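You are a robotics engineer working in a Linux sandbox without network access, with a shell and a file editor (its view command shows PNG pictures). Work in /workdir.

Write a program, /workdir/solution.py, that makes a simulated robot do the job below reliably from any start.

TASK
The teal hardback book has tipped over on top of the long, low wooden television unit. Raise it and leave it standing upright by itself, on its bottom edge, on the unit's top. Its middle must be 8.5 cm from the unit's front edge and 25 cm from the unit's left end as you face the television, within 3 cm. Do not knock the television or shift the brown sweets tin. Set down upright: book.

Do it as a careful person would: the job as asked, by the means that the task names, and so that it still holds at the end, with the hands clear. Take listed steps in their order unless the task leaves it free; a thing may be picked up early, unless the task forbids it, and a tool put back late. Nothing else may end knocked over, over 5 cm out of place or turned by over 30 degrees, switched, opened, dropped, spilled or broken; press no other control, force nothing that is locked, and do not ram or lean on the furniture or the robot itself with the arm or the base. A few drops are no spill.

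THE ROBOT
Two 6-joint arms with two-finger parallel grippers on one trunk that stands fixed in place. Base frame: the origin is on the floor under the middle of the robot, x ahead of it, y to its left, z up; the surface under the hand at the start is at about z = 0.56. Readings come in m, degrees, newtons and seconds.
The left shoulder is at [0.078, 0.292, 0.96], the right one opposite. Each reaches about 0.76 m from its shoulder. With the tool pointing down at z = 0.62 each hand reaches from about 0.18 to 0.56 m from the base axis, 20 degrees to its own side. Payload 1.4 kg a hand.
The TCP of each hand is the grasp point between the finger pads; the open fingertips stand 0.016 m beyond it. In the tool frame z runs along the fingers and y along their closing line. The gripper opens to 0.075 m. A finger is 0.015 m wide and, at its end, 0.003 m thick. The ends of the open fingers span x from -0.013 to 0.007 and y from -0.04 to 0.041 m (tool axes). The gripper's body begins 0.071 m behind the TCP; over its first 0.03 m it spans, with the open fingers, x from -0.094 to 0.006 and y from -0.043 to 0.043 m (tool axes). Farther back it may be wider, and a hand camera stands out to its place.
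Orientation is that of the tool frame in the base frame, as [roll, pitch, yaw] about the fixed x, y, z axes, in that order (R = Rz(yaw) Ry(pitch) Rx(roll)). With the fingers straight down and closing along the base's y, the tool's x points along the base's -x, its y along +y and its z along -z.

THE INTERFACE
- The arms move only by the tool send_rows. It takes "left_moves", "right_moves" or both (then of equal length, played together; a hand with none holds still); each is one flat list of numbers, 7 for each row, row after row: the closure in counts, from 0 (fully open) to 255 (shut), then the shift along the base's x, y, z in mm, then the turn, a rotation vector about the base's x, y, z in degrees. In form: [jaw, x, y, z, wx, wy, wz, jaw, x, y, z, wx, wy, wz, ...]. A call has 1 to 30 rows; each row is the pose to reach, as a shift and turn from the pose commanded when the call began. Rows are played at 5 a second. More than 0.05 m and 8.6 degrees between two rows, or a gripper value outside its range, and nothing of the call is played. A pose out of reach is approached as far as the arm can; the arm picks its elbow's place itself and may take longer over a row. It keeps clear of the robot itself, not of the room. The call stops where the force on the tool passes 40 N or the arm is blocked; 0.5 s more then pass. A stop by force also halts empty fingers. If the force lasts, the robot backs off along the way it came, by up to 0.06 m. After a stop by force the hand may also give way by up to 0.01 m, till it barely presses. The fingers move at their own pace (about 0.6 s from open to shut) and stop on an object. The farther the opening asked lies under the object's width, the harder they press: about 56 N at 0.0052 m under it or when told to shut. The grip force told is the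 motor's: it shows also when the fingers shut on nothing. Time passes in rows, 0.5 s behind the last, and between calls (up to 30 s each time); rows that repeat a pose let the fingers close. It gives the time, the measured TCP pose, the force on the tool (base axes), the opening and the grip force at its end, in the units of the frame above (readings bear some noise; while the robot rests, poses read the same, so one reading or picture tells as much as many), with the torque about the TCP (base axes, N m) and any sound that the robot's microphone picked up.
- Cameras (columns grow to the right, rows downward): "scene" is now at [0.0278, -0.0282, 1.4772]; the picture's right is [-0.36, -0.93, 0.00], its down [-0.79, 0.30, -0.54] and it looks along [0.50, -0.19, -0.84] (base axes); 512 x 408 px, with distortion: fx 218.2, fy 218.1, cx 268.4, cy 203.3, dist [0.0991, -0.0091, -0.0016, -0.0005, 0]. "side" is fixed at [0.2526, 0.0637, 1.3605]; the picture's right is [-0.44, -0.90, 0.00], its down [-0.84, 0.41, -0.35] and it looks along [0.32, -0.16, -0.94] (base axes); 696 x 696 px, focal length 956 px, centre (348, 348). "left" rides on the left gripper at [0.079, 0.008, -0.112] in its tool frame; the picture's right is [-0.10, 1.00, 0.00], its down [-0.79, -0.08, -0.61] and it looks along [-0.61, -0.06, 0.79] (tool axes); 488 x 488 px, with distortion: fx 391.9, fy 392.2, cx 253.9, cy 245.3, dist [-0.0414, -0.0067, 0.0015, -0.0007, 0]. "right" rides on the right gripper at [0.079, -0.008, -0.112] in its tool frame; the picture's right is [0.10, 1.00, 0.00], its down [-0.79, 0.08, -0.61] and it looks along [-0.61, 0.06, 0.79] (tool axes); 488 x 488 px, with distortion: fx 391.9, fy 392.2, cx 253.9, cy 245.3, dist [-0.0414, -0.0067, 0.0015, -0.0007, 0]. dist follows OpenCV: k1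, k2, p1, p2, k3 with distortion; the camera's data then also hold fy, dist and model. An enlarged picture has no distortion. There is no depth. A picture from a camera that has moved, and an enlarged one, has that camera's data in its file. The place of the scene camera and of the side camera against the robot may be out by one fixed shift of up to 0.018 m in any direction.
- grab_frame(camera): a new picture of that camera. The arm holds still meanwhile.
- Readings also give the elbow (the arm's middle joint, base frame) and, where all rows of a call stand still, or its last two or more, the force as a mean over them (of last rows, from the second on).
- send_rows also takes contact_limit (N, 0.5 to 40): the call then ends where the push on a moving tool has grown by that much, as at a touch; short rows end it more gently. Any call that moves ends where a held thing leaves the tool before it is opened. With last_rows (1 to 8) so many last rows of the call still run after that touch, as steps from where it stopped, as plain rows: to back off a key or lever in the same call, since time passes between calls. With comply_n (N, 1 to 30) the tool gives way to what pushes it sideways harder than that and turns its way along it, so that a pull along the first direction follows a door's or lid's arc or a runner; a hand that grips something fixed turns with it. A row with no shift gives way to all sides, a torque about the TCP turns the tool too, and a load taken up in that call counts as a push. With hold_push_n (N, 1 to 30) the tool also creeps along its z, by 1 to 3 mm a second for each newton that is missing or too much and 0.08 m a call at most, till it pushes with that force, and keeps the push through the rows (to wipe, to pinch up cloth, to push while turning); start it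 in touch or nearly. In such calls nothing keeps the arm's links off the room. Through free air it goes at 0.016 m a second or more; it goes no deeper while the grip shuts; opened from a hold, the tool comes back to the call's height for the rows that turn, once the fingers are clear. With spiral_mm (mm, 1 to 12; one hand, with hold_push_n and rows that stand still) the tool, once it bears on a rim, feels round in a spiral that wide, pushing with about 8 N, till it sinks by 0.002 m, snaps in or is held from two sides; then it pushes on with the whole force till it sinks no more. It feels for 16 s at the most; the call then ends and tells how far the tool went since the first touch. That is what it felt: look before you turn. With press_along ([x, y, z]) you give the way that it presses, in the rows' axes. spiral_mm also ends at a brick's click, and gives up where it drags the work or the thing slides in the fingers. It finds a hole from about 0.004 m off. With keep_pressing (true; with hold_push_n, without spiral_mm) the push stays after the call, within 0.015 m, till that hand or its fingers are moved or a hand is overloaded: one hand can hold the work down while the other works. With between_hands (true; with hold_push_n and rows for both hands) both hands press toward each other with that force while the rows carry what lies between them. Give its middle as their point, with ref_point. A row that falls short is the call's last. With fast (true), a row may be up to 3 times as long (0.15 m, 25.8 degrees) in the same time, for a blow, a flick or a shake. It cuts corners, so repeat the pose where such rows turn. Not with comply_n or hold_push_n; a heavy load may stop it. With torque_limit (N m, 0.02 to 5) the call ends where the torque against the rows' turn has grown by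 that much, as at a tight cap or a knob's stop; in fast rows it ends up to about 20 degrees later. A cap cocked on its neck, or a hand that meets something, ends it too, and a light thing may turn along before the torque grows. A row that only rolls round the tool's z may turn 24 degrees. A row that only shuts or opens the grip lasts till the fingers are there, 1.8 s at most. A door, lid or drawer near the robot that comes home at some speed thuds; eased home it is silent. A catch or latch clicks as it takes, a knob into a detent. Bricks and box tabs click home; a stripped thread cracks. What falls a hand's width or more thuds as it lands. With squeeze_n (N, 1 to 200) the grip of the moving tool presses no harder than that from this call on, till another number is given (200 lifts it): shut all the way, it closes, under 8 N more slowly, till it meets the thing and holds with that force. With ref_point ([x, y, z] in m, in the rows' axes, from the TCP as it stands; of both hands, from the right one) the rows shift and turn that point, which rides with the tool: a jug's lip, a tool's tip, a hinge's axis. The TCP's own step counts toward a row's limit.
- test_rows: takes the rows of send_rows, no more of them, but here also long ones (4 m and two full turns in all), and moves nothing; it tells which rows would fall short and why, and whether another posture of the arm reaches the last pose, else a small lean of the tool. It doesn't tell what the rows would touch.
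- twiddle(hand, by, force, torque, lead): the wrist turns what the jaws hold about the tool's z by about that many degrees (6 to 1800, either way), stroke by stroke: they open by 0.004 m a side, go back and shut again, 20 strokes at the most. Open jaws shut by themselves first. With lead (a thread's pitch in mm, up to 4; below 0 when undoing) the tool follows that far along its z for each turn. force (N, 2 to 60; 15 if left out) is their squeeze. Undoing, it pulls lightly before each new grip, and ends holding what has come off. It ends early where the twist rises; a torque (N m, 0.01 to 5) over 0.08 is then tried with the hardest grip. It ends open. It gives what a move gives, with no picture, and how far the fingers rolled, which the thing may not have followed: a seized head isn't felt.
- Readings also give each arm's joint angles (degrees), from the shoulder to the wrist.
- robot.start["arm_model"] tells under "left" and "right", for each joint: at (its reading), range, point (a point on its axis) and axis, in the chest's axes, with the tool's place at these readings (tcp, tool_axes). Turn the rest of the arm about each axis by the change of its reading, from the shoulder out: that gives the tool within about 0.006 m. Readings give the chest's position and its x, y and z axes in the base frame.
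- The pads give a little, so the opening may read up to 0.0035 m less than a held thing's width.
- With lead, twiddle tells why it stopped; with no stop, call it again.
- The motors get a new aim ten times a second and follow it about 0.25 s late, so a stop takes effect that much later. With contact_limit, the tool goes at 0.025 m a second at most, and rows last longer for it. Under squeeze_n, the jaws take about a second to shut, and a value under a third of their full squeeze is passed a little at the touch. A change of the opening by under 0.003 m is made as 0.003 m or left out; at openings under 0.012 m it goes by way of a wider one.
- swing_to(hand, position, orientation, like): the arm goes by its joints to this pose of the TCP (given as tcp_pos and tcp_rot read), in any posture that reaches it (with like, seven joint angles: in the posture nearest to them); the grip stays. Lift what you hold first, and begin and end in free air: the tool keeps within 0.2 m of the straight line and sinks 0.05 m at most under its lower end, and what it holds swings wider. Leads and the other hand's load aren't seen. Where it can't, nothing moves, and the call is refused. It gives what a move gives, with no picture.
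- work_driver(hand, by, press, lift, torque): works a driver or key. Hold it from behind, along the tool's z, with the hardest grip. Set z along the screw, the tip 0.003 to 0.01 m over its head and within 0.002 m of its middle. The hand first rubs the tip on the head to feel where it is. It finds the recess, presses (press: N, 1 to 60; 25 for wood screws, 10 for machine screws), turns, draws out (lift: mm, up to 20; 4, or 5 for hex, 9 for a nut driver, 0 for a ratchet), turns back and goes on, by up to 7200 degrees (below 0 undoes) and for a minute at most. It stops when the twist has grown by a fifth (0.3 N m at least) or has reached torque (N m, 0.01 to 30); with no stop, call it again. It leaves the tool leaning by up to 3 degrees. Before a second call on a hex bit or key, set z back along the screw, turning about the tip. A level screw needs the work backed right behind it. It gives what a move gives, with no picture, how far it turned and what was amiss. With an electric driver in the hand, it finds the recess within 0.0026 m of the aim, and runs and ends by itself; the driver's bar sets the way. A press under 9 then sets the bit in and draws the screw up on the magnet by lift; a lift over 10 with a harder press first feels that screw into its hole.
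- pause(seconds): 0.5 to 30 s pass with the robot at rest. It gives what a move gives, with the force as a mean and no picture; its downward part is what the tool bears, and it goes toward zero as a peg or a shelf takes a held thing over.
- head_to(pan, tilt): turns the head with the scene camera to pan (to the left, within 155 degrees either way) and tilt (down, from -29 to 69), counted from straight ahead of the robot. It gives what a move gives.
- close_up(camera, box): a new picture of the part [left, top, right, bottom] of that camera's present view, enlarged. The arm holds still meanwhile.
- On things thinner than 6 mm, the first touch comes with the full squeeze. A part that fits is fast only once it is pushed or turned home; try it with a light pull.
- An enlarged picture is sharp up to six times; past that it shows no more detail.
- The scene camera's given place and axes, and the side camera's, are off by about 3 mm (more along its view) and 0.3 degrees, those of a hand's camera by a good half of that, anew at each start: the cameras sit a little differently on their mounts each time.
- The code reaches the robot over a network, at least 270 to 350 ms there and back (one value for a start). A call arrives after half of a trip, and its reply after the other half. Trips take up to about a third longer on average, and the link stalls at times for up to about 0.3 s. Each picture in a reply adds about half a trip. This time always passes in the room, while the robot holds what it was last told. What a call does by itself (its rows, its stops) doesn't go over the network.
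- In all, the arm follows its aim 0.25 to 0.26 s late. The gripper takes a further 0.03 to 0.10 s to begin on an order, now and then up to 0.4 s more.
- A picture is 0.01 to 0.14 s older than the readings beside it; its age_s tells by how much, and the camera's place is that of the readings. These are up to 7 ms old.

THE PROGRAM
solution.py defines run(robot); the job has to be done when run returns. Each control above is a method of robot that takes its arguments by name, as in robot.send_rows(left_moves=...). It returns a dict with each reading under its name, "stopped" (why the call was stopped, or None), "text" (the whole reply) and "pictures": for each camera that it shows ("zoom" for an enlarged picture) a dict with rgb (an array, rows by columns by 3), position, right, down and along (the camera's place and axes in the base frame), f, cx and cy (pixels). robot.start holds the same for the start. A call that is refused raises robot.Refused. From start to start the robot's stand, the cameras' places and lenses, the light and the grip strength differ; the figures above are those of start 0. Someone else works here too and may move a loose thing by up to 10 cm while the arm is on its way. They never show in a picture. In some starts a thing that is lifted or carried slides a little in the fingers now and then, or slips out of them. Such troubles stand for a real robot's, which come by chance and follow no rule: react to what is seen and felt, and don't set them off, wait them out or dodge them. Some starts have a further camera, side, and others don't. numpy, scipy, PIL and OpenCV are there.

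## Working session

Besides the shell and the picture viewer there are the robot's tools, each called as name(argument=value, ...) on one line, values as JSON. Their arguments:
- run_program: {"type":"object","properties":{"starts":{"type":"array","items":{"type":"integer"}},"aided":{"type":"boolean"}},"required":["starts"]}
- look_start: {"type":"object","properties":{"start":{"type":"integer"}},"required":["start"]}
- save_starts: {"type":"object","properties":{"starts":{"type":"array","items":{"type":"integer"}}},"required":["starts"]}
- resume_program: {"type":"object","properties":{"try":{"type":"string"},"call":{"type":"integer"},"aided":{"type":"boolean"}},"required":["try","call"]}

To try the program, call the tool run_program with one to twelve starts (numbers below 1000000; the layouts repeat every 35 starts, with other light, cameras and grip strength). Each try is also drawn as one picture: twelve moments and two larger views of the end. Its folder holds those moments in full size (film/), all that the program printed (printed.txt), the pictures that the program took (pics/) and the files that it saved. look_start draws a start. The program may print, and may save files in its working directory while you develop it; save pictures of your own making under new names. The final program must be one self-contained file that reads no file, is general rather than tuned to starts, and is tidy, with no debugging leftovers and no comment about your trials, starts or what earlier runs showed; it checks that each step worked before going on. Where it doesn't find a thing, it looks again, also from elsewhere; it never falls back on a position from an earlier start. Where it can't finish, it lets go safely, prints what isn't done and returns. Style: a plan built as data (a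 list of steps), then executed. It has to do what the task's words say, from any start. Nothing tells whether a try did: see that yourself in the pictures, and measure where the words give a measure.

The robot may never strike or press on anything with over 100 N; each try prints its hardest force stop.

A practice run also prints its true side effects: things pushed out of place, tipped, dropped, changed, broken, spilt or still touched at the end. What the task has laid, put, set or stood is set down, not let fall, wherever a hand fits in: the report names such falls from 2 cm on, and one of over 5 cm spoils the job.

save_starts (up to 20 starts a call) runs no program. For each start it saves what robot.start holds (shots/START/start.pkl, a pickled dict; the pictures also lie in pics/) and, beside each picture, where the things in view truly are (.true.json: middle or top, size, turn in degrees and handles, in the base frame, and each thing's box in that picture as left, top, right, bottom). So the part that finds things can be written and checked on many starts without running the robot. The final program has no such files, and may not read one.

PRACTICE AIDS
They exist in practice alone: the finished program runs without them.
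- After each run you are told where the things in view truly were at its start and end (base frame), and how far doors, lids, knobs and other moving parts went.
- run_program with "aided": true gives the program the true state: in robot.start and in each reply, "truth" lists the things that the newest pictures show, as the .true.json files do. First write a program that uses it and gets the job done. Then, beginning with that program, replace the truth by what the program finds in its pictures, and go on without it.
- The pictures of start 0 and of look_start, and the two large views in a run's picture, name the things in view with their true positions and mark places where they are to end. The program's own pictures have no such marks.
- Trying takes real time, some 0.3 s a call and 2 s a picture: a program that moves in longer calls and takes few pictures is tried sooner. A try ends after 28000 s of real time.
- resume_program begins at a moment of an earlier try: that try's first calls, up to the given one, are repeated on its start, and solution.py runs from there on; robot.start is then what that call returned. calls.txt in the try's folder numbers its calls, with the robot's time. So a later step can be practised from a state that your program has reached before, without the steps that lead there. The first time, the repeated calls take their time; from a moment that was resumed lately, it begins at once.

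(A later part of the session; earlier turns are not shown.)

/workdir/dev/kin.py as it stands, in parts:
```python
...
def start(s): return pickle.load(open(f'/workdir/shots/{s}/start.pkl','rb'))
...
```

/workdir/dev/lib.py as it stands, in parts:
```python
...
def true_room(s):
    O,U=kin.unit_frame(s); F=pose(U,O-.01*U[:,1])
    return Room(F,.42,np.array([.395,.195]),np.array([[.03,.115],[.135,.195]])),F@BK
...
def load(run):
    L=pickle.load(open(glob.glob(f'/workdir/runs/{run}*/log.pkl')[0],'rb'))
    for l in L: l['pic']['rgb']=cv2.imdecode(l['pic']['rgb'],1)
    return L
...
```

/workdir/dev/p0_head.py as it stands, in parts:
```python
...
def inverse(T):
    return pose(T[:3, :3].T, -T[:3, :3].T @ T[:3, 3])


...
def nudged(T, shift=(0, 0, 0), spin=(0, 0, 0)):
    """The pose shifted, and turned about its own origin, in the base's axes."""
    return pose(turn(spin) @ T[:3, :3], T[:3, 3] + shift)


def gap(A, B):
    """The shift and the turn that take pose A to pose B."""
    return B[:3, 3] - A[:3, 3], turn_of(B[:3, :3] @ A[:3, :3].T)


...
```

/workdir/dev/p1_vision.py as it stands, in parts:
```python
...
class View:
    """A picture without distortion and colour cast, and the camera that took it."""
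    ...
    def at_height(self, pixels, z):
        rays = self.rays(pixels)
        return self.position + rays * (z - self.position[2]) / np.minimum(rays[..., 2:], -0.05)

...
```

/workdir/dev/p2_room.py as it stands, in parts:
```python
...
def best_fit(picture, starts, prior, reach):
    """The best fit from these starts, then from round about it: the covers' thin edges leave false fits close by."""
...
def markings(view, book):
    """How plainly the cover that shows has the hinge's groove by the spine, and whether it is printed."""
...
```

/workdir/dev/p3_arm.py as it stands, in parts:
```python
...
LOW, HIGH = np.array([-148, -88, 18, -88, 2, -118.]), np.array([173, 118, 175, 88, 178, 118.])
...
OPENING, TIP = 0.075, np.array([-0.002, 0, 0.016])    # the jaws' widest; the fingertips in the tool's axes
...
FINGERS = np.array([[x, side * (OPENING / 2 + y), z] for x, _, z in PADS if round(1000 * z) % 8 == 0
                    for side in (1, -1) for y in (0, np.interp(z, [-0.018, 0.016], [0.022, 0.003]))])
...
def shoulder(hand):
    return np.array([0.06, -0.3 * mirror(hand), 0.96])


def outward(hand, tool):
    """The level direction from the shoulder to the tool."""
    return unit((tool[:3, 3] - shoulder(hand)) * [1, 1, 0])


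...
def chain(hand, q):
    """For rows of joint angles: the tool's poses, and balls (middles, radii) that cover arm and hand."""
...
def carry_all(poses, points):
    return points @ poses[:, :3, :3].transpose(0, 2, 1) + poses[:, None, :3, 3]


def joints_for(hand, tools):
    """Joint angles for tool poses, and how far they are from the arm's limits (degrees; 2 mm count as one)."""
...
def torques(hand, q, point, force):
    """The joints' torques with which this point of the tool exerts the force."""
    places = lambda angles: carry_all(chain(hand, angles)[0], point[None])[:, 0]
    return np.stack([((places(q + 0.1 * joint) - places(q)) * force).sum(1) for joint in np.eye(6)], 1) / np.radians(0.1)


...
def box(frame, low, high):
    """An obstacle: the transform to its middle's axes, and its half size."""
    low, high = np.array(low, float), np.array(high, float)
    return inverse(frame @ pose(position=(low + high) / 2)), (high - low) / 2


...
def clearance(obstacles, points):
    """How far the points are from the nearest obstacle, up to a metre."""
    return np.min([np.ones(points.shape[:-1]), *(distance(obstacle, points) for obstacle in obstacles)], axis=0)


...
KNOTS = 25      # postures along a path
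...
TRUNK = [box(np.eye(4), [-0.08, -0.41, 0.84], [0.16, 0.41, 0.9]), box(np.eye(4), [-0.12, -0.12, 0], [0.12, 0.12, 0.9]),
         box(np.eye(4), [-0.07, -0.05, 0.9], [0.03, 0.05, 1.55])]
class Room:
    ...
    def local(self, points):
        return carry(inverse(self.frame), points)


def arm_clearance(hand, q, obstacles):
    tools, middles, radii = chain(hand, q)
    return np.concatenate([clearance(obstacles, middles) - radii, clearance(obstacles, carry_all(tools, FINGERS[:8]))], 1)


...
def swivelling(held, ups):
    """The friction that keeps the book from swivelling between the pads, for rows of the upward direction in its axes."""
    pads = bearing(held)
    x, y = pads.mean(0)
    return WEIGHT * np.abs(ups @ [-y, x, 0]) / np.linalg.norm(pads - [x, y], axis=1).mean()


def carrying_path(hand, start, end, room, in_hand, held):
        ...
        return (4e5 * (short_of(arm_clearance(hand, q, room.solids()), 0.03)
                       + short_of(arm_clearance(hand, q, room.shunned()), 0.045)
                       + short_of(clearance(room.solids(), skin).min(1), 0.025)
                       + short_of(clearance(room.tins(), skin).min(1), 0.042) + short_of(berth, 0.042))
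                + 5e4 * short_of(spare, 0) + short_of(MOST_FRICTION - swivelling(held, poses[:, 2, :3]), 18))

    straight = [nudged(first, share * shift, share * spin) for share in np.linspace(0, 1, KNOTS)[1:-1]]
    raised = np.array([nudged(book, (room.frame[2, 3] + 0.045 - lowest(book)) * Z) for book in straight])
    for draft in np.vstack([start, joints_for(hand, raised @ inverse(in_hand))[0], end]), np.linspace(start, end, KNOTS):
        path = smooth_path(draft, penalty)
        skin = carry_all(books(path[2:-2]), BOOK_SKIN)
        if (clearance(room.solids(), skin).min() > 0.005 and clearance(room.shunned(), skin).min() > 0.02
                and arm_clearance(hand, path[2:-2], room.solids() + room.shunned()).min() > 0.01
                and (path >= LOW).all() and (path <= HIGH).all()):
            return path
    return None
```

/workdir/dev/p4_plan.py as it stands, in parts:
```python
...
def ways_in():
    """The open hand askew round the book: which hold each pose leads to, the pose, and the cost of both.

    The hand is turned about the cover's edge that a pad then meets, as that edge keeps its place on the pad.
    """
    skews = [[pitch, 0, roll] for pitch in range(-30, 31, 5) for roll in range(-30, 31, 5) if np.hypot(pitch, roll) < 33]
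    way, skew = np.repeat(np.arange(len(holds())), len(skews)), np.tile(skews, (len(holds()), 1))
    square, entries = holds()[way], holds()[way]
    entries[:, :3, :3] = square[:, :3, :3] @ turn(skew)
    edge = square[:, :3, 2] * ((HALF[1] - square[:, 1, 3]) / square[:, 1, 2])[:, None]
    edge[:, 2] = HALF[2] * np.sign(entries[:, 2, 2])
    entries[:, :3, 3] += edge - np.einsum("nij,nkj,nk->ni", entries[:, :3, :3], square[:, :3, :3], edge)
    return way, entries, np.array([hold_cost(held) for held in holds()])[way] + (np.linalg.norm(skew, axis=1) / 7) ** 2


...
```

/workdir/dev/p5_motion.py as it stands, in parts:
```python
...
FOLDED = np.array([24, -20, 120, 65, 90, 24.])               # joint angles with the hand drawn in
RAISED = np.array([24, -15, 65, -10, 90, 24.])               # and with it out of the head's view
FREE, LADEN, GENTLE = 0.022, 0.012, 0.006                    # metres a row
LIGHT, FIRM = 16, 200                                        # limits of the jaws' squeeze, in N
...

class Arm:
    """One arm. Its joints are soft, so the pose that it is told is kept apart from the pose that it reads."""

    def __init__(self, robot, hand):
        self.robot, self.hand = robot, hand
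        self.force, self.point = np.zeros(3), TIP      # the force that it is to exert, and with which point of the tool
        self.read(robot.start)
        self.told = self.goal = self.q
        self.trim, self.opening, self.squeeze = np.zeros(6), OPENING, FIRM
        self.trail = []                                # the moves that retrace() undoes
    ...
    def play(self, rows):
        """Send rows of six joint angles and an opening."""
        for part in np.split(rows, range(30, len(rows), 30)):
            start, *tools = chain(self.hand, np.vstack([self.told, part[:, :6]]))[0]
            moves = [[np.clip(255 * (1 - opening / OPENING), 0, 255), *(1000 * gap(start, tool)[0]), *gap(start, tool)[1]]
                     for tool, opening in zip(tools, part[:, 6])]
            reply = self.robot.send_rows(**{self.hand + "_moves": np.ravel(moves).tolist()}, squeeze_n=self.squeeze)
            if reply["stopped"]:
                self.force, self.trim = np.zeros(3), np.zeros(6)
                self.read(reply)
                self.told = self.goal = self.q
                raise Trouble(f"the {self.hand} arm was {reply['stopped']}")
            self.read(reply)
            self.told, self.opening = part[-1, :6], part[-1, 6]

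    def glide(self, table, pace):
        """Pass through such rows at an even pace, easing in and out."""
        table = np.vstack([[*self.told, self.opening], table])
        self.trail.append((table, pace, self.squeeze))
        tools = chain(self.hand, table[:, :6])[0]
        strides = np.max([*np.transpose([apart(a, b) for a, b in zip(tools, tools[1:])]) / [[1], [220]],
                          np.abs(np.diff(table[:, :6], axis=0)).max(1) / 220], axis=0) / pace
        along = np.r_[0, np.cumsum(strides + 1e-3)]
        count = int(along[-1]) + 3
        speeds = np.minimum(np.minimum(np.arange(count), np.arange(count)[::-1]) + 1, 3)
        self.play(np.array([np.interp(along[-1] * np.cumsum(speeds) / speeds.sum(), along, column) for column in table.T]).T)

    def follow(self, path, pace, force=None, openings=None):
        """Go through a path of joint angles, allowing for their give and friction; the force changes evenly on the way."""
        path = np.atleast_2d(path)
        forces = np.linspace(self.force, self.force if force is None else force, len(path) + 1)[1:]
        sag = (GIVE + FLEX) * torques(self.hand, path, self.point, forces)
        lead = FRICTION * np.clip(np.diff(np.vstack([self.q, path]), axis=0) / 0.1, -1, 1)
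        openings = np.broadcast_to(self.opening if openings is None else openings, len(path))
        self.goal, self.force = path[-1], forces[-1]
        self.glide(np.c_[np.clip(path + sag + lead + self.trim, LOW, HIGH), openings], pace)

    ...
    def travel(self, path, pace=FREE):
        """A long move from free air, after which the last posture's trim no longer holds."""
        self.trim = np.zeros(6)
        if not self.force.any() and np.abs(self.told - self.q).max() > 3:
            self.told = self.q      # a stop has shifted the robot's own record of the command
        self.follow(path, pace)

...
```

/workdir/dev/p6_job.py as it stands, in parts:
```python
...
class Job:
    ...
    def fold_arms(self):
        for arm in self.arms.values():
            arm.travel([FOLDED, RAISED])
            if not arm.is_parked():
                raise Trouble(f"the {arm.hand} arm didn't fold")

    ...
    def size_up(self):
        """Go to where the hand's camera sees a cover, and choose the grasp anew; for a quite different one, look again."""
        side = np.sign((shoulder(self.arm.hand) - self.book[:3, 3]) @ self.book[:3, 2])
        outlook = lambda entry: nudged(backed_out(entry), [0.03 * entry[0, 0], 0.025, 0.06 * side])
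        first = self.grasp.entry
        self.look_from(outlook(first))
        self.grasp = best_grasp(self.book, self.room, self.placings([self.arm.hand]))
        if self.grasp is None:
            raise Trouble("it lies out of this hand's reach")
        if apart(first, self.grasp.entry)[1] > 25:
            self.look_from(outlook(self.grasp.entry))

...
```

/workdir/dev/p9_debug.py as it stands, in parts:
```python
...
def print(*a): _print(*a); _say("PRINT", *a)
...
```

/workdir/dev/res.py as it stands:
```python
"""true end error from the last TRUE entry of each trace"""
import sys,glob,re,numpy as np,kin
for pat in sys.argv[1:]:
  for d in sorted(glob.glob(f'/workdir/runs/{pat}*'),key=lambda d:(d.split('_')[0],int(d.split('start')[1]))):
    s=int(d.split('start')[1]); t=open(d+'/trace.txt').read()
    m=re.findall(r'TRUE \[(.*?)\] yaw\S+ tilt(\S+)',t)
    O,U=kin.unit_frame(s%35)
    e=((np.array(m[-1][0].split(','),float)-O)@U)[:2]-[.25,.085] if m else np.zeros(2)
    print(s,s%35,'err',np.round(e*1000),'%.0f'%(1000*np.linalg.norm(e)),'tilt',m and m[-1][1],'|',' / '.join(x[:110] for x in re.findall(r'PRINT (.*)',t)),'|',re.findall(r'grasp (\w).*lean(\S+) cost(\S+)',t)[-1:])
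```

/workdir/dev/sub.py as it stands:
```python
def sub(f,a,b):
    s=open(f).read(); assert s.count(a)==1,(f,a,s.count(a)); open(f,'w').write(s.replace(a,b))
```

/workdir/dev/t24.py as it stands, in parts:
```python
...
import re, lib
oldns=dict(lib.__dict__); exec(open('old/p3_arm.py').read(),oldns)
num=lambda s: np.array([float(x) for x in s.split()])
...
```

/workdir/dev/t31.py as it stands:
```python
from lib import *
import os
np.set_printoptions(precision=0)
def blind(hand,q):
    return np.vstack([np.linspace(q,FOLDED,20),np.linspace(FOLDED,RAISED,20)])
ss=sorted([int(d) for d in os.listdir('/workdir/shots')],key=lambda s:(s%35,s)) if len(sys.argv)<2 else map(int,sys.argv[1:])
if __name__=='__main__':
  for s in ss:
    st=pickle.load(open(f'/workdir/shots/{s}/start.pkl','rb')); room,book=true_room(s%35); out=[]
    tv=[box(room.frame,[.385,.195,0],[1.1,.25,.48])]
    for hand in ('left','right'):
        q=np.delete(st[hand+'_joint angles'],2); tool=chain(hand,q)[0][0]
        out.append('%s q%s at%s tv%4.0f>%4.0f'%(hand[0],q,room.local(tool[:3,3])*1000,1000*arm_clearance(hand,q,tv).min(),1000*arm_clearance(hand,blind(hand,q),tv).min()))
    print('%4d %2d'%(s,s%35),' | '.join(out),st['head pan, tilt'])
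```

```bash
cd /workdir/dev; python3 t31.py | grep -E "^2[0-9]{3}" | python3 -c "
import sys
for l in sys.stdin:
    a,b=l.split('|'); s=int(a.split()[1])
    print(a if s==24 else a[:8]+b.rsplit('[',1)[0])
"
```

```text
2100  0  r q[ 23.  32. 101.  46.  90.  24.] at[426.  69. 259.] tv  17>  17 
2135  0  r q[ 20.  36. 111.  32.  90.  20.] at[455.  83. 200.] tv   3>   3 
2170  0  r q[ 23.  36. 104.  40.  90.  23.] at[434.  71. 226.] tv  15>  15 
2205  0  r q[ 25.  13. 122.  45.  90.  25.] at[507.  37. 287.] tv  49>  49 
2103  3  r q[-22.  34. 114.  32.  90. -21.] at[261. 146. 206.] tv  43>  43 
2138  3  r q[-21.  24. 116.  39.  90. -21.] at[277. 135. 247.] tv  44>  44 
2173  3  r q[-16.  12. 130.  38.  90. -16.] at[322.  89. 261.] tv  75>  75 
2208  3  r q[-12.  20. 131.  28.  90. -12.] at[311.  75. 220.] tv  92>  92 
2243  3  r q[ -9.  23. 117.  40.  90. -10.] at[263.  68. 253.] tv 110> 110 
2278  3  r q[ -9.  12. 152.  16.  90. -10.] at[391.  48. 198.] tv  74>  74 
2313  3  r q[-16.   9. 144.  27.  90. -16.] at[367.  77. 230.] tv  53>  53 
2348  3  r q[ -6.  12. 126.  42.  90.  -6.] at[303.  45. 279.] tv 119> 119 
2383  3  r q[-14.  21. 142.  17.  90. -15.] at[351.  76. 189.] tv  64>  64 
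2418  3  r q[-18.  12. 134.  33.  90. -18.] at[338.  97. 246.] tv  57>  57 
2105  5  r q[ 18.  41. 102.  36.  90.  18.] at[451.  42. 196.] tv  43>  43 
2140  5  r q[ 23.  37. 105.  37.  90.  23.] at[449.   7. 214.] tv  78>  78 
2175  5  r q[17. 42. 91. 46. 90. 17.] at[428.  57. 232.] tv  28>  28 
2210  5  r q[14. 39. 88. 53. 90. 14.] at[437.  79. 268.] tv   6>   6 
2117 17  r q[ -4.  14. 132.  34.  90.  -4.] at[384.  10. 246.] tv 110> 110 
2152 17  r q[-21.  14. 122.  44.  90. -21.] at[387.  99. 278.] tv  21>  21 
2187 17  r q[ -7.  23. 135.  22.  90.  -8.] at[389.  26. 198.] tv  93>  93 
2222 17  r q[-14.  20. 130.  30.  90. -14.] at[382.  60. 226.] tv  60>  60 
2257 17  r q[-22.  35. 110.  35.  90. -22.] at[335. 136. 209.] tv  41>  41 
2292 17  r q[-22.  19. 117.  44.  90. -22.] at[368. 111. 272.] tv  20>  20 
2327 17  r q[-20.  26. 134.  20.  90. -20.] at[403.  86. 187.] tv  33>  33 
2362 17  r q[-13.  10. 131.  40.  90. -13.] at[398.  52. 268.] tv  66>  66 
2397 17  r q[-24.  15. 131.  34.  90. -24.] at[413. 103. 245.] tv  15>  15 
2432 17  r q[ -6.  12. 150.  18.  90.  -7.] at[446.   9. 203.] tv  99>  99 
2120 20  r q[-16.  20. 140.  21.  90. -16.] at[401.  40. 199.] tv  79>  79 
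2155 20  r q[-17.  31. 101.  48.  90. -17.] at[282.  92. 268.] tv  88>  88 
2190 20  r q[-25.  27. 114.  39.  90. -25.] at[337. 123. 241.] tv  43>  43 
2225 20  r q[-62.  30. 104.  45.  90. -62.] at[484. 299. 263.] tv -27> -43 
2260 20  r q[-14.  32. 108.  40.  90. -15.] at[292.  70. 235.] tv 108> 108 
2295 20  r q[-62.  32. 106.  41.  90. -63.] at[486. 299. 239.] tv -27> -45 
2330 20  r q[-18.  16. 139.  26.  90. -18.] at[405.  47. 217.] tv  72>  72 
2365 20  r q[-14.   3. 134.  43.  90. -14.] at[401.  31. 284.] tv  88>  88 
2400 20  r q[-18.  27. 133.  21.  90. -18.] at[376.  58. 186.] tv  65>  65 
2435 20  r q[-22.  31. 114.  34.  90. -22.] at[325. 113. 218.] tv  58>  58 
2123 23  r q[ 20.  24. 106.  50.  90.  20.] at[495.  42. 288.] tv  44>  44 
2158 23  r q[21. 38. 92. 49. 90. 20.] at[442.  54. 252.] tv  32>  32 
2193 23  r q[16. 45. 85. 49. 90. 16.] at[432.  94. 233.] tv  -7>  -7 
2228 23  r q[ 20.  25. 106.  49.  90.  20.] at[495.  42. 284.] tv  44>  44 
2124 24 l q[-19.  38. 104.  37.  90. -19.] at[213.  66. 209.] tv 106>  46 
2159 24 l q[-63.  34. 106.  39.  90. -62.] at[  -6. -104.  229.] tv 382> 123 
2194 24 l q[-62.  34. 108.  37.  90. -62.] at[  -2. -103.  220.] tv 378> 122 
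2229 24 l q[-62.  36. 108.  36.  90. -62.] at[  -3. -103.  211.] tv 379> 120 
2264 24 l q[-62.  33. 106.  40.  90. -62.] at[  -5. -104.  236.] tv 381> 124 
2299 24 l q[-62.  38. 109.  33.  90. -62.] at[  -3. -104.  197.] tv 379> 116 
2334 24 l q[-62.  34. 107.  39.  90. -62.] at[  -3. -103.  228.] tv 379> 123 
2369 24 l q[-17.  29. 106.  44.  90. -17.] at[232.  54. 257.] tv  98>  57 
2404 24 l q[-19.  31. 110.  39.  90. -20.] at[219.  43. 233.] tv 115>  61 
2439 24 l q[-12.  19. 114.  47.  90. -12.] at[270.  18. 286.] tv  97>  72 
2125 25  r q[ 19.  30. 111.  39.  90.  19.] at[467.  57. 237.] tv  29>  29 
2160 25  r q[ 17.  27. 115.  38.  90.  17.] at[485.  64. 241.] tv  22>  22 
2195 25  r q[ 19.  33. 112.  35.  90.  19.] at[465.  57. 217.] tv  30>  30 
2230 25  r q[ 18.  32. 114.  34.  90.  18.] at[472.  60. 218.] tv  26>  26 
2126 26  r q[ 19.  27. 111.  42.  90.  19.] at[489.  73. 252.] tv  13>  13 
2161 26  r q[ 18.  32. 114.  34.  90.  18.] at[491.  75. 215.] tv  11>  11 
2196 26  r q[ 23.  40. 106.  33.  90.  23.] at[453.  57. 190.] tv  29>  29 
2231 26  r q[ 16.  23. 114.  43.  90.  16.] at[505.  81. 268.] tv   5>   5 
2128 28  r q[  0.  23. 130.  27.  90.  -0.] at[550.  79. 211.] tv   9>   9 
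2163 28  r q[  0.  25. 130.  25.  90.  -0.] at[550.  79. 203.] tv   8>   8 
2198 28  r q[  0.  23. 130.  27.  90.  -0.] at[550.  78. 211.] tv   9>   9 
2233 28  r q[  0.  23. 130.  27.  90.  -0.] at[550.  77. 211.] tv   9>   9 
2268 28  r q[  0.  23. 130.  27.  91.  -0.] at[551.  79. 211.] tv   9>   9 
2303 28  r q[  0.  23. 130.  27.  90.  -0.] at[551.  78. 211.] tv   9>   9 
2338 28  r q[  0.  23. 130.  27.  90.  -0.] at[550.  79. 211.] tv   9>   9 
2373 28  r q[  0.  23. 130.  27.  90.  -0.] at[550.  79. 211.] tv   9>   9 
2408 28  r q[  0.  23. 130.  27.  90.  -0.] at[550.  78. 212.] tv   9>   9 
2443 28  r q[  0.  23. 130.  27.  90.  -0.] at[550.  79. 211.] tv   9>   9 
2130 30  r q[-62.  24.  91.  66.  90. -62.] at[494. 306. 357.] tv -17> -49 
2165 30  r q[-17.  10. 138.  32.  90. -17.] at[404.  56. 245.] tv  63>  63 
2200 30  r q[-20.  34. 116.  29.  90. -20.] at[324. 108. 194.] tv  59>  59 
2235 30  r q[-21.  34. 110.  36.  90. -21.] at[309. 125. 218.] tv  56>  56 
2270 30  r q[-62.  23.  91.  67.  90. -62.] at[496. 302. 357.] tv -20> -46 
2305 30  r q[-18.  21. 134.  24.  90. -18.] at[384.  72. 208.] tv  49>  49 
2340 30  r q[-62.  21.  88.  71.  90. -62.] at[495. 300. 382.] tv -23> -44 
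2375 30  r q[-17.  24. 115.  40.  90. -17.] at[324.  88. 256.] tv  70>  70 
2410 30  r q[-62.  23.  89.  69.  90. -63.] at[495. 306. 371.] tv -19> -48 
2445 30  r q[-62.  22.  86.  72.  90. -62.] at[496. 305. 382.] tv -19> -48 
```

```bash
cd /workdir/dev; cat > t32.py <<'E'
from lib import *
st=pickle.load(open('/workdir/shots/1000/start.pkl','rb')); room,book=true_room(20)
v=View(st['pictures']['scene'],np.ones(3)); 
print('tv',room.local([-0.081,-0.571,.8]),'plug',room.local([0.381,-0.74,.78]))
p=st['pictures']['scene']; K=np.array([[p['f'],0,p['cx']],[0,p['f'],p['cy']],[0,0,1]])
und=lambda uv: cv2.undistortPoints(np.array([[uv]],float),K,np.array(p['dist'],float),P=K)[0,0]
print('cabinet floor corner',room.local(v.at_height(und([201,337]),0)))
for z in (.7,.8,.9): print('top corner at wall',z,room.local(v.at_height(und([107,200]),z)))
l=View(st['pictures']['left'],np.ones(3))
for z in (0,): print(room.local(l.at_height([355,80],z)))
for s in (0,4,6,11,12,28,3,20,24): r,_=true_room(s); print(s,r.local(shoulder('left')),r.local(shoulder('right')))
E
python3 t32.py; grep -n "twins\[:2\]" p*.py
```

```text
tv [0.751 0.218 0.24 ] plug [0.303 0.422 0.22 ]
cabinet floor corner [ 0.147 -0.494 -0.56 ]
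top corner at wall 0.7 [-0.561 -0.562  0.14 ]
top corner at wall 0.8 [-0.415 -0.528  0.24 ]
top corner at wall 0.9 [-0.269 -0.494  0.34 ]
[ 0.157 -0.492 -0.56 ]
0 [ 0.38  -0.472  0.4  ] [ 0.761 -0.008  0.4  ]
4 [ 0.375 -0.444  0.4  ] [ 0.809 -0.03   0.4  ]
6 [ 0.331 -0.413  0.4  ] [ 0.8   -0.039  0.4  ]
11 [ 0.352 -0.422  0.4  ] [ 0.821 -0.048  0.4  ]
12 [ 0.416 -0.524  0.4  ] [ 0.789 -0.054  0.4  ]
28 [ 0.361 -0.543  0.4  ] [ 0.742 -0.079  0.4  ]
3 [ 0.538 -0.586  0.4  ] [0.542 0.014 0.4  ]
20 [ 0.544 -0.639  0.4  ] [ 0.59  -0.041  0.4  ]
24 [ 0.311 -0.26   0.4  ] [ 0.908 -0.317  0.4  ]
p2_room.py:45:    book = max((best_fit(picture, [twin], prior, 0.012) for twin in twins[:2]), key=lambda T: markings(picture.view, T)[0])
```

View /workdir/runs/035_start1004/film.png

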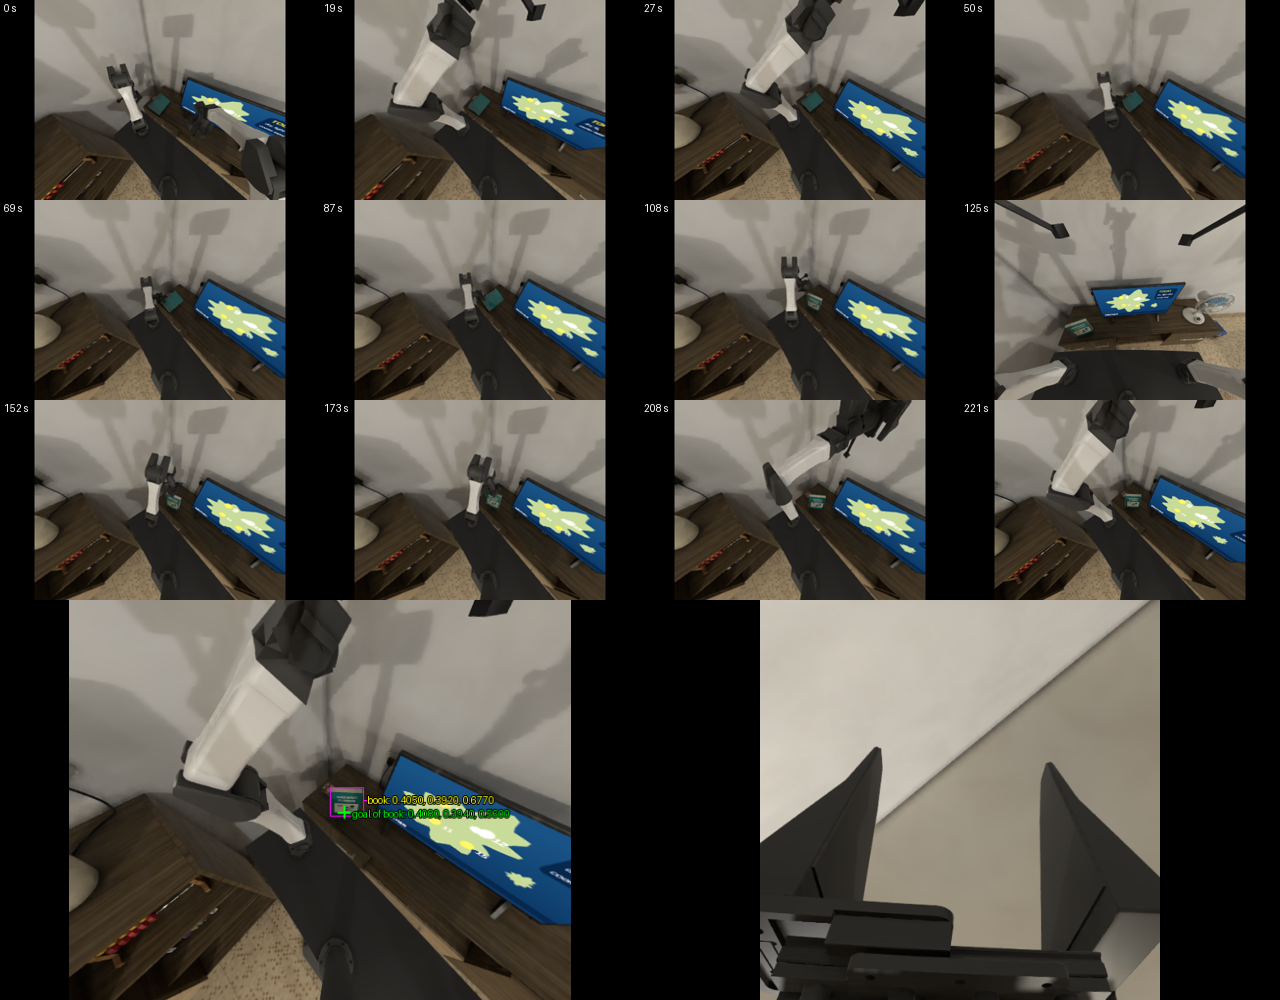

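```bash
cd /workdir/dev; python3 - <<'E'
from sub import sub
sub('p2_room.py','''    book = max((best_fit(picture, [twin], prior, 0.012) for twin in twins[:2]), key=lambda T: markings(picture.view, T)[0])
''','''    fits = [best_fit(picture, [twin], prior, 0.012) for twin in twins[:2]]
    book = max(fits, key=lambda T: markings(picture.view, T)[0])
''')
sub('p3_arm.py','''    return np.stack([((places(q + 0.1 * joint) - places(q)) * force).sum(1) for joint in np.eye(6)], 1) / np.radians(0.1)
''','''    work = [((places(q + 0.1 * joint) - places(q)) * force).sum(1) for joint in np.eye(6)]
    return np.stack(work, 1) / np.radians(0.1)
''')
sub('p3_arm.py','''    return np.concatenate([clearance(obstacles, middles) - radii, clearance(obstacles, carry_all(tools, FINGERS[:8]))], 1)
''','''    fingertips = carry_all(tools, FINGERS[:8])
    return np.concatenate([clearance(obstacles, middles) - radii, clearance(obstacles, fingertips)], 1)
''')
sub('p3_arm.py','''"""The friction that keeps the book from swivelling between the pads, for rows of the upward direction in its axes."""''','''"""The friction that keeps the book from swivelling between the pads; `ups` tell where up is, in its axes."""''')
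sub('p3_arm.py','''    for draft in np.vstack([start, joints_for(hand, raised @ inverse(in_hand))[0], end]), np.linspace(start, end, KNOTS):
''','''    between = joints_for(hand, raised @ inverse(in_hand))[0]
    for draft in np.vstack([start, between, end]), np.linspace(start, end, KNOTS):
''')
sub('p4_plan.py','''    skews = [[pitch, 0, roll] for pitch in range(-30, 31, 5) for roll in range(-30, 31, 5) if np.hypot(pitch, roll) < 33]
''','''    angles = range(-30, 31, 5)
    skews = [[pitch, 0, roll] for pitch in angles for roll in angles if np.hypot(pitch, roll) < 33]
''')
sub('p5_motion.py','''            moves = [[np.clip(255 * (1 - opening / OPENING), 0, 255), *(1000 * gap(start, tool)[0]), *gap(start, tool)[1]]
                     for tool, opening in zip(tools, part[:, 6])]
            reply = self.robot.send_rows(**{self.hand + "_moves": np.ravel(moves).tolist()}, squeeze_n=self.squeeze)
''','''            shifts, spins = np.array([gap(start, tool) for tool in tools]).transpose(1, 0, 2)
            moves = np.c_[np.clip(255 * (1 - part[:, 6] / OPENING), 0, 255), 1000 * shifts, spins]
            reply = self.robot.send_rows(**{self.hand + "_moves": moves.ravel().tolist()}, squeeze_n=self.squeeze)
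''')
sub('p5_motion.py','''        self.play(np.array([np.interp(along[-1] * np.cumsum(speeds) / speeds.sum(), along, column) for column in table.T]).T)
''','''        progress = along[-1] * np.cumsum(speeds) / speeds.sum()
        self.play(np.transpose([np.interp(progress, along, column) for column in table.T]))
''')
sub('p5_motion.py','''"""Go through a path of joint angles, allowing for their give and friction; the force changes evenly on the way."""''','''"""Go through rows of joint angles, allowing for give and friction; the force changes evenly on the way."""''')
sub('p6_job.py','''"""Go to where the hand's camera sees a cover, and choose the grasp anew; for a quite different one, look again."""''','''"""Look at a cover with the hand's camera and choose the grasp anew; for a quite different one, look again."""''')
sub('p5_motion.py','''FREE, LADEN, GENTLE =''','''ASIDE = -30                                                  # the heading from which an arm reaches out sideways
FREE, LADEN, GENTLE =''')
sub('p5_motion.py','''class Arm:
''','''def lifted_out(hand, q):
    """A path that lifts a hanging hand straight up, tips it outward at the top of its reach, and swings it ahead."""
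    tool = chain(hand, q)[0][0]
    across = np.cross(outward(hand, tool), Z)
    tools = [nudged(tool, (z - tool[2, 3]) * Z, np.interp(z - shoulder(hand)[2], [0.04, 0.2], [0, 35]) * across)
             for z in np.linspace(tool[2, 3], shoulder(hand)[2] + 0.2, KNOTS)]
    path = np.clip(joints_for(hand, np.array(tools))[0], LOW, HIGH)
    return np.vstack([path, [RAISED[0], *path[-1, 1:]]])


class Arm:
''')
sub('p6_job.py','''        for arm in self.arms.values():
            arm.travel([FOLDED, RAISED])
''','''        """Draw the hands in and raise them; one that is out at the side may be behind something, so it goes over it."""
        for arm in self.arms.values():
            if arm.q[0] < ASIDE:
                arm.travel([*lifted_out(arm.hand, arm.q), RAISED], LADEN)
            else:
                arm.travel([FOLDED, RAISED])
''')
E
cat > t33.py <<'E'
from lib import *
np.set_printoptions(precision=0)
for s,hand in ((1000,'right'),(1080,'right'),(2340,'right'),(1004,'left')):
    st=pickle.load(open(f'/workdir/shots/{s}/start.pkl','rb')); room,book=true_room(s%35)
    tv=[box(room.frame,[.385,.195,0],[1.12,.225,.48])]; wall=[box(room.frame,[-1,.44,-1],[2,2,2]),box(room.frame,[-1,-2,-1],[-.2,2,2])]
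    q=np.delete(st[hand+'_joint angles'],2); p=lifted_out(hand,q)
    p=np.vstack([p[:-1:3],np.linspace(p[-2],p[-1],5)[1:],np.linspace(p[-1],RAISED,5)[1:]])
    print(s); print(np.c_[p,1000*room.local(chain(hand,p)[0][:,:3,3]),1000*arm_clearance(hand,p,tv).min(1),1000*arm_clearance(hand,p,wall).min(1),1000*arm_clearance(hand,p,TRUNK).min(1)][::1 if s==1000 else 2])
E
python3 t33.py; ./build.sh
```

```text
1000
[[ -62.   34.  107.   37.   90.  -62.  485.  301.  224.   -1.   46.  154.]
 [ -62.   29.  103.   46.   90.  -62.  485.  301.  271.   -1.   46.  154.]
 [ -62.   25.   98.   56.   90.  -62.  485.  301.  318.   -1.   46.  157.]
 [ -62.   22.   91.   66.   90.  -62.  485.  301.  365.   -1.   46.  171.]
 [ -62.   21.   81.   76.   90.  -62.  485.  301.  412.   -1.   46.  193.]
 [ -62.   19.   74.   82.   91.  -62.  485.  301.  459.   13.   58.  211.]
 [ -61.   11.   74.   79.   92.  -61.  485.  301.  506.   41.   76.  236.]
 [ -61.    5.   72.   76.   94.  -61.  485.  301.  553.   62.   92.  231.]
 [ -60.   -0.   71.   73.   95.  -61.  485.  301.  600.   99.   97.  210.]
 [ -39.   -0.   71.   73.   95.  -61.  369.  240.  600.   85.  158.  206.]
 [ -18.   -0.   71.   73.   95.  -61.  283.  143.  600.  143.  258.  201.]
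 [   3.   -0.   71.   73.   95.  -61.  238.   21.  600.  208.  338.  194.]
 [  24.   -0.   71.   73.   95.  -61.  239. -109.  600.  245.  396.  187.]
 [  24.   -4.   69.   52.   94.  -40.  204. -136.  680.  240.  369.  191.]
 [  24.   -8.   68.   32.   93.  -19.  200. -157.  786.  234.  373.  197.]
 [  24.  -11.   66.   11.   91.    3.  238. -164.  906.  228.  410.  200.]
 [  24.  -15.   65.  -10.   90.   24.  326. -154. 1017.  221.  405.  194.]]
1080
[[ -78.   28.  110.   39.   90.  -78.  594.  327.  252.   24.   19.  165.]
 [ -78.   20.   99.   57.   90.  -78.  594.  327.  339.   24.   19.  177.]
 [ -78.   18.   82.   76.   90.  -78.  594.  327.  426.   26.   19.  216.]
 [ -77.    6.   79.   75.   92.  -78.  594.  327.  513.   55.   54.  240.]
 [ -76.   -4.   77.   69.   95.  -78.  594.  327.  600.  113.   71.  193.]
 [ -26.   -4.   77.   69.   95.  -78.  317.  200.  600.   97.  204.  192.]
 [  24.   -4.   77.   69.   95.  -78.  236.  -93.  600.  233.  394.  192.]
 [  24.  -10.   71.   29.   93.  -27.  203. -136.  786.  225.  377.  200.]
 [  24.  -15.   65.  -10.   90.   24.  327. -142. 1017.  216.  399.  194.]]
2340
[[ -62.   21.   88.   71.   90.  -62.  495.  300.  382.    2.   40.  172.]
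 [ -62.   21.   75.   83.   90.  -62.  495.  300.  436.    6.   40.  192.]
 [ -61.   13.   74.   82.   91.  -61.  495.  300.  491.   36.   68.  220.]
 [ -61.    5.   72.   79.   93.  -61.  495.  300.  545.   56.   86.  234.]
 [ -60.   -0.   70.   76.   95.  -61.  495.  300.  600.   98.   97.  209.]
 [ -18.   -0.   70.   76.   95.  -61.  297.  150.  600.  132.  251.  200.]
 [  24.   -0.   70.   76.   95.  -61.  250.  -94.  600.  238.  407.  187.]
 [  24.   -8.   67.   33.   92.  -19.  203. -143.  784.  229.  376.  197.]
 [  24.  -15.   65.  -10.   90.   24.  327. -142. 1017.  216.  399.  194.]]
1004
[[ -62.   39.  108.   32.   90.  -62.   -5. -103.  192.  381.  110.  154.]
 [ -62.   27.  101.   52.   90.  -62.   -5. -103.  294.  381.  110.  151.]
 [ -62.   22.   84.   74.   90.  -62.   -5. -103.  396.  381.  110.  183.]
 [ -62.   12.   74.   81.   92.  -62.   -5. -103.  498.  382.  136.  228.]
 [ -60.    0.   70.   75.   96.  -61.   -5. -103.  600.  398.  152.  211.]
 [ -18.    0.   70.   75.   96.  -61.  181.   68.  600.  222.  313.  201.]
 [  24.    0.   70.   75.   96.  -61.  434.   70.  600.  152.  327.  186.]
 [  24.   -7.   67.   33.   93.  -19.  490.  104.  785.  275.  304.  196.]
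 [  24.  -15.   65.  -10.   90.   24.  467.  -20. 1017.  446.  421.  194.]]
1544 ../solution.py
```

run_program(starts=[1000,1080,2340,2225,2159,1007], aided=true)

```text
start 1000: the program ran to its end; ended at 153 s after 52 calls; force stops 0; side effects: none; picture: runs/041_start1000/film.png
truly, at the start (base frame, m): book middle [0.496, -0.419, 0.6], turned 4.0 degrees; television cord middle [0.221, -0.699, 0.592]; television plug middle [0.381, -0.74, 0.78], turned -176.0 degrees; television middle [-0.081, -0.571, 0.8], turned -176.0 degrees
truly, at the end (base frame, m): book middle [0.415, -0.408, 0.677], turned 114.0 degrees
truly, parts that move: toy cupboard left door turns from 0 (shut) to 100 (open) degrees: 0 at the start, 0 to 0 on the way, 0 at the end; toy cupboard right door turns from 0 (shut) to 100 (open) degrees: 0 at the start, 0 to 0 on the way, 0 at the end
The book stands upright, 0.4 cm from its place.

start 1080: the program ran to its end; ended at 348 s after 127 calls; force stops 0; side effects: none; picture: runs/041_start1080/film.png
truly, at the start (base frame, m): book middle [0.5, -0.404, 0.6], turned 5.0 degrees; television middle [-0.074, -0.568, 0.8], turned -175.0 degrees; television cord middle [0.231, -0.69, 0.592]; television plug middle [0.392, -0.728, 0.78], turned -175.0 degrees
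truly, at the end (base frame, m): book middle [0.406, -0.392, 0.677], turned 105.0 degrees
truly, parts that move: toy cupboard left door turns from 0 (shut) to 100 (open) degrees: 0 at the start, 0 to 0 on the way, 0 at the end; toy cupboard right door turns from 0 (shut) to 100 (open) degrees: 0 at the start, 0 to 0 on the way, 0 at the end
Could not look at the book from close by: the book is no longer where it was.
The book stands upright, 0.6 cm from its place.

start 2340: the program crashed; ended at 70 s after 18 calls; force stops 0; side effects: none; picture: runs/041_start2340/film.png
truly, at the start (base frame, m): book middle [0.5, -0.404, 0.6], turned 5.0 degrees; television plug middle [0.392, -0.728, 0.78], turned -175.0 degrees; television middle [-0.074, -0.568, 0.8], turned -175.0 degrees; television cord middle [0.231, -0.69, 0.592]
truly, at the end (base frame, m): book middle [0.436, -0.437, 0.576], turned -161.0 degrees; television rack top top [0.513, -0.386, 0.56], turned -175.0 degrees; sweets tin middle [0.588, -0.441, 0.577], turned 95.0 degrees; toy cupboard left door middle [0.528, -0.281, 0.332], turned to 0.0 degrees (shut 0.0, open 100.0); toy cupboard right door middle [0.279, -0.303, 0.332], turned to 0.0 degrees (shut 0.0, open 100.0)
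truly, parts that move: toy cupboard left door turns from 0 (shut) to 100 (open) degrees: 0 at the start, 0 to 0 on the way, 0 at the end; toy cupboard right door turns from 0 (shut) to 100 (open) degrees: 0 at the start, 0 to 0 on the way, 0 at the end
Traceback (most recent call last):
  File "solution.py", line 1540, in run
    try: _run(_Spy(robot))
         ~~~~^^^^^^^^^^^^^
  File "solution.py", line 1466, in run
    execute(job, job.choose_plan())
    ~~~~~~~^^^^^^^^^^^^^^^^^^^^^^^^
  File "solution.py", line 1447, in execute
    step(job)
    ~~~~^^^^^
  File "solution.py", line 1529, in g
    try: return f(job, *a)
                ~^^^^^^^^^
  File "solution.py", line 1266, in approach
    self.sight(0.005, 1.5)
    ~~~~~~~~~~^^^^^^^^^^^^
  File "solution.py", line 1515, in g
    try: return f(self, *a, **k)
                ~^^^^^^^^^^^^^^^
  File "solution.py", line 1208, in sight
    if picture.support(seen)[0] < 0.2:
       ~~~~~~~~~~~~~~~^^^^^^
  File "solution.py", line 1508, in _sup
    s = _support(self, book); _state["support"] = np.round(s, 2).tolist()
  File "solution.py", line 283, in support
    on_edges = np.average(self.match(book)[2] < 2, weights=self.weight ** 2)
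ZeroDivisionError: Weights sum to zero, can't be normalized

start 2225: the program ran to its end; ended at 293 s after 104 calls; force stops 0; side effects: none; picture: runs/041_start2225/film.png
truly, at the start (base frame, m): book middle [0.496, -0.419, 0.6], turned 4.0 degrees; television plug middle [0.381, -0.74, 0.78], turned -176.0 degrees; television cord middle [0.221, -0.699, 0.592]; television middle [-0.082, -0.57, 0.8], turned -176.0 degrees
truly, at the end (base frame, m): book middle [0.409, -0.408, 0.677], turned 104.0 degrees
truly, parts that move: table lamp switch slides from 0 (shut) to 2 (open) mm: -0 at the start, -0 to -0 on the way, -0 at the end; toy cupboard left door turns from 0 (shut) to 100 (open) degrees: 0 at the start, 0 to 0 on the way, 0 at the end; toy cupboard right door turns from 0 (shut) to 100 (open) degrees: 0 at the start, 0 to 0 on the way, 0 at the end
Could not bring the hand to the book: nothing teal is in view.
The book stands upright, 0.2 cm from its place.

start 2159: the program ran to its end; ended at 200 s after 67 calls; force stops 0; side effects: none; picture: runs/041_start2159/film.png
truly, at the start (base frame, m): book middle [0.416, 0.481, 0.6], turned 95.0 degrees; television middle [0.577, -0.093, 0.8], turned -85.0 degrees; sweets tin middle [0.453, 0.569, 0.577], turned -175.0 degrees
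truly, at the end (base frame, m): book middle [0.406, 0.403, 0.677], turned -154.0 degrees; television rack top top [0.397, 0.494, 0.56], turned -85.0 degrees
truly, parts that move: toy cupboard left door turns from 0 (shut) to 100 (open) degrees: 0 at the start, 0 to 0 on the way, 0 at the end; toy cupboard right door turns from 0 (shut) to 100 (open) degrees: 0 at the start, 0 to 0 on the way, 0 at the end
Could not look at the book from close by: the book is no longer where it was.
The book stands upright, 0.7 cm from its place.

start 1007: the program ran to its end; ended at 257 s after 93 calls; force stops 0; side effects: none; picture: runs/041_start1007/film.png
truly, at the start (base frame, m): book middle [0.641, 0.091, 0.6], turned 48.0 degrees; television middle [0.332, -0.42, 0.8], turned -132.0 degrees; sweets tin middle [0.73, 0.124, 0.577], turned 138.0 degrees; television cord middle [0.639, -0.301, 0.592]; television plug middle [0.782, -0.219, 0.78], turned -132.0 degrees
truly, at the end (base frame, m): book middle [0.573, 0.038, 0.677], turned 168.0 degrees
truly, parts that move: toy cupboard left door turns from 0 (shut) to 100 (open) degrees: 0 at the start, 0 to 0 on the way, 0 at the end; toy cupboard right door turns from 0 (shut) to 100 (open) degrees: 0 at the start, 0 to 0 on the way, 0 at the end
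Could not look at the book from close by: the book is no longer where it was.
The book stands upright, 0.3 cm from its place.
```

```bash
cd /workdir/dev; python3 res.py 036 | cut -c1-60; for s in 1000 1080 2340 2159; do head -8 ../runs/036_start$s/trace.txt | cut -c1-190; done; grep -A12 -E "^\* draw" ../runs/036_start1007/trace.txt | grep -E "^     #|draw|find_again|!!" | cut -c1-210; grep -E "stroke|measure" ../runs/036_start1007/trace.txt | cut -c1-120
```

```text
head: cannot open '../runs/036_start1000/trace.txt' for reading: No such file or directory
head: cannot open '../runs/036_start1080/trace.txt' for reading: No such file or directory
head: cannot open '../runs/036_start2340/trace.txt' for reading: No such file or directory
head: cannot open '../runs/036_start2159/trace.txt' for reading: No such file or directory
grep: ../runs/036_start1007/trace.txt: No such file or directory
grep: ../runs/036_start1007/trace.txt: No such file or directory
```

```bash
cd /workdir/dev; python3 res.py 041 | cut -c1-60; for s in 1000 2340; do head -7 ../runs/041_start$s/trace.txt | cut -c1-190; done; grep -A12 -E "^\* draw" ../runs/041_start1007/trace.txt | grep -E "^     #|draw|find_again|!!" | cut -c1-190; grep -E "stroke|measure" ../runs/041_start1007/trace.txt | cut -c1-120; sed -n 25,45p ../runs/035_start1007/calls.txt | tr '\n' ';'
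```

```text
1000 20 err [-6. -1.] 6 tilt 0 | The book stands upright, 0.
1007 27 err [-1.  0.] 1 tilt 0 | Could not look at the book 
1080 30 err [ 6. -5.] 8 tilt 0 | Could not look at the book 
2159 24 err [-9. -1.] 9 tilt 0 | Could not look at the book 
2225 20 err [-0. -2.] 2 tilt 0 | Could not bring the hand to
2340 30 err [-86.  16.] 87 tilt 90 |  | [('r', '0', '21.1')]
* fold the arms out of the view (call 0)
     #2 l q[ 23.9 -14.5  64.7  -9.7  90.   24. ] e[-0.1  0.5 -0.3  0.3  0.   0. ] mm[ 4.2 -1.3 -1.6] deg0.5 w75.0 F[0. 0. 0.] R[ 0  2 -2]
     #7 r q[ 24.  -15.4  64.4 -10.1  89.8  24.1] e[ 0.  -0.4 -0.6 -0.1 -0.2  0.1] mm[-8.  -2.9  5.6] deg1.1 w75.0 F[0. 0. 0.] R[1 0 4]
* find the book and the furniture (call 7)
   #13 measure c[167.  111.2  42.5] up[-18.8  -0.8 -71.2] yaw-0 low0.0 sup[0.98, 1.0] TRUE [0.496, -0.419, 0.6] yaw4.0 tilt90 z[0.56, 0.641]
   room [ 670.4 -300.7  556.8] depth 0.426 tv [396.7 200. ] tin [ 34.  108.5 144.  223.5]
* look at the book from close by (call 13)
* fold the arms out of the view (call 0)
     #2 l q[ 23.8 -14.2  64.2  -9.4  90.   24.2] e[-0.2  0.8 -0.8  0.6  0.   0.2] mm[ 5.1 -1.3 -1. ] deg0.6 w75.1 F[0. 0. 0.] R[0 0 0]
     #6 r q[ 24.3 -15.3  64.4  -9.8  90.   23.6] e[ 0.3 -0.3 -0.6  0.2  0.  -0.4] mm[-6.4 -1.6  4.1] deg0.7 w75.1 F[0. 0. 0.] R[ 2 -2  4]
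* find the book and the furniture (call 6)
   #12 measure c[164.4 112.4  40.9] up[-18.2  -0.3 -71.8] yaw-0 low-0.0 sup[0.97, 1.0] TRUE [0.5, -0.404, 0.6] yaw5.0 tilt90 z[0.56, 0.641]
   room [ 649.1 -272.7  555.8] depth 0.423 tv [394.4 199.2] tin [ 34.  108.5 142.  193.5]
* look at the book from close by (call 12)
* draw the book over the front edge (call 32)
     #33 l q[24.5 84.  58.4 13.4 92.4 97.2] e[ 0.1 -0.3 -0.1  0.   0.1  0. ] mm[ 2.2 -1.8  3.9] deg0.5 w0.0 F[-0.   0.  -2.4] R[ 1 -1  4]
     #34 l q[24.5 83.6 57.8 13.8 92.4 97.1] e[ 0.  -0.4 -0.6  0.4 -0.  -0.1] mm[ 3.8 -1.8  5.7] deg0.5 w0.0 F[-0.   0.  -6.3] R[-4  2 10]
     #35 l q[24.5 83.  57.3 14.2 92.2 97. ] e[ 0.  -0.6 -0.6  0.4 -0.2 -0.1] mm[ 4.7 -2.8  8.2] deg0.8 w0.0 F[ -0.    0.  -12.7] R[-5  2 20]
     #36 l q[23.1 74.3 77.8 -1.3 91.9 95.3] e[ 0.3 -0.2  0.2 -3.6  0.4 -0.2] mm[11.2 -6.2  7.6] deg3.6 w0.0 F[ -5.1   4.6 -15.8] R[10 -8 13]
   #37 find_again c[228.  119.1  18.4] up[  0.1  -0.9 -89.1] yaw-7 low0.5 sup[0.84, 1.0] TRUE [0.605, 0.041, 0.576] yaw-73.0 tilt90 z[0.56, 0.592] tin [0.73, 0.124, 0.577]
     #38 l q[20.9 68.  94.2 -7.7 91.5 93.9] e[ 0.   0.7  0.5 -1.   0.9  0.2] mm[-2.   3.1 -6.1] deg0.9 w0.0 F[ -5.1   4.6 -15.8] R[ 8 -6 14]
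   #39 find_again c[232.8  65.   17.9] up[  0.1  -0.8 -89.2] yaw-9 low0.2 sup[0.82, 1.0] TRUE [0.561, 0.073, 0.576] yaw-18.0 tilt90 z[0.56, 0.592] tin [0.73, 0.124, 0.577]
* withdraw the hand (call 39)
     #41 l q[20.9 69.  94.4 -7.7 91.5 93.8] e[ 0.   1.   0.2 -0.  -0.  -0.1] mm[-7.   2.7 -9.3] deg1.2 w0.0 F[0. 0. 0.] R[ 1 -1 -3]
     #42 l q[21.  60.1 98.6 -2.6 91.5 93.7] e[ 0.1  0.3 -0.1  0.2 -0.  -0.1] mm[-2.1 -0.1 -2.6] deg0.4 w0.0 F[0. 0. 0.] R[ 3 -2 -4]
     #44 l q[ 23.6 -15.5  65.1 -10.2  89.4  24.5] e[-0.4 -0.5  0.1 -0.2 -0.6  0.5] mm[-5.   2.1  2.3] deg0.7 w0.0 F[0. 0. 0.] R[ 0  0 -2]
     #45 l q[ 24.  -15.6  65.1 -10.2  89.9  23.8] e[ 0.  -0.6  0.1 -0.2 -0.1 -0.2] mm[-5.9  2.5  2.8] deg0.7 w74.9 F[0. 0. 0.] R[1 1 1]
   #10 measure c[166.1 112.7  41.9] up[-18.   -0.9 -71.9] yaw-0 low-0.0 sup[0.98, 1.0] TRUE [0.641, 0.091, 0.6] yaw48.0 
   #24 measure c[225.9 145.9  17.6] up[ -0.   -0.8 -89.2] yaw-5 low-0.0 sup[0.97, 1.0] TRUE [0.625, 0.024, 0.576] yaw-11
   stroke left [ 30.3  44.4 -30.6] z [-19.4  37.6 -90.6] shift [ -0.  -92.8   0. ]
   #51 measure c[232.3  65.5  17.3] up[ -0.1  -0.5 -89.5] yaw-9 low0.0 sup[0.92, 1.0] TRUE [0.561, 0.073, 0.576] yaw-47.
   #93 measure c[249.5  97.8 117.8] up[ 0.1 89.4  0.6] yaw31 low0.0 sup[0.99, 1.0] TRUE [0.573, 0.038, 0.677] yaw168.0 t
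25 86.4 s send_rows;26 91.3 s send_rows;27 91.6 s close_up;28 92.1 s grab_frame;29 94.9 s send_rows;30 98.0 s send_rows;31 98.3 s close_up;32 101.0 s send_rows;33 102.8 s send_rows;34 104.9 s send_rows;35 107.3 s send_rows;36 111.2 s send_rows;37 111.5 s close_up;38 114.4 s send_rows;39 114.7 s close_up;40 122.0 s send_rows;41 125.2 s send_rows;42 127.5 s send_rows;43 134.3 s send_rows;44 139.3 s send_rows;45 142.0 s send_rows;
```

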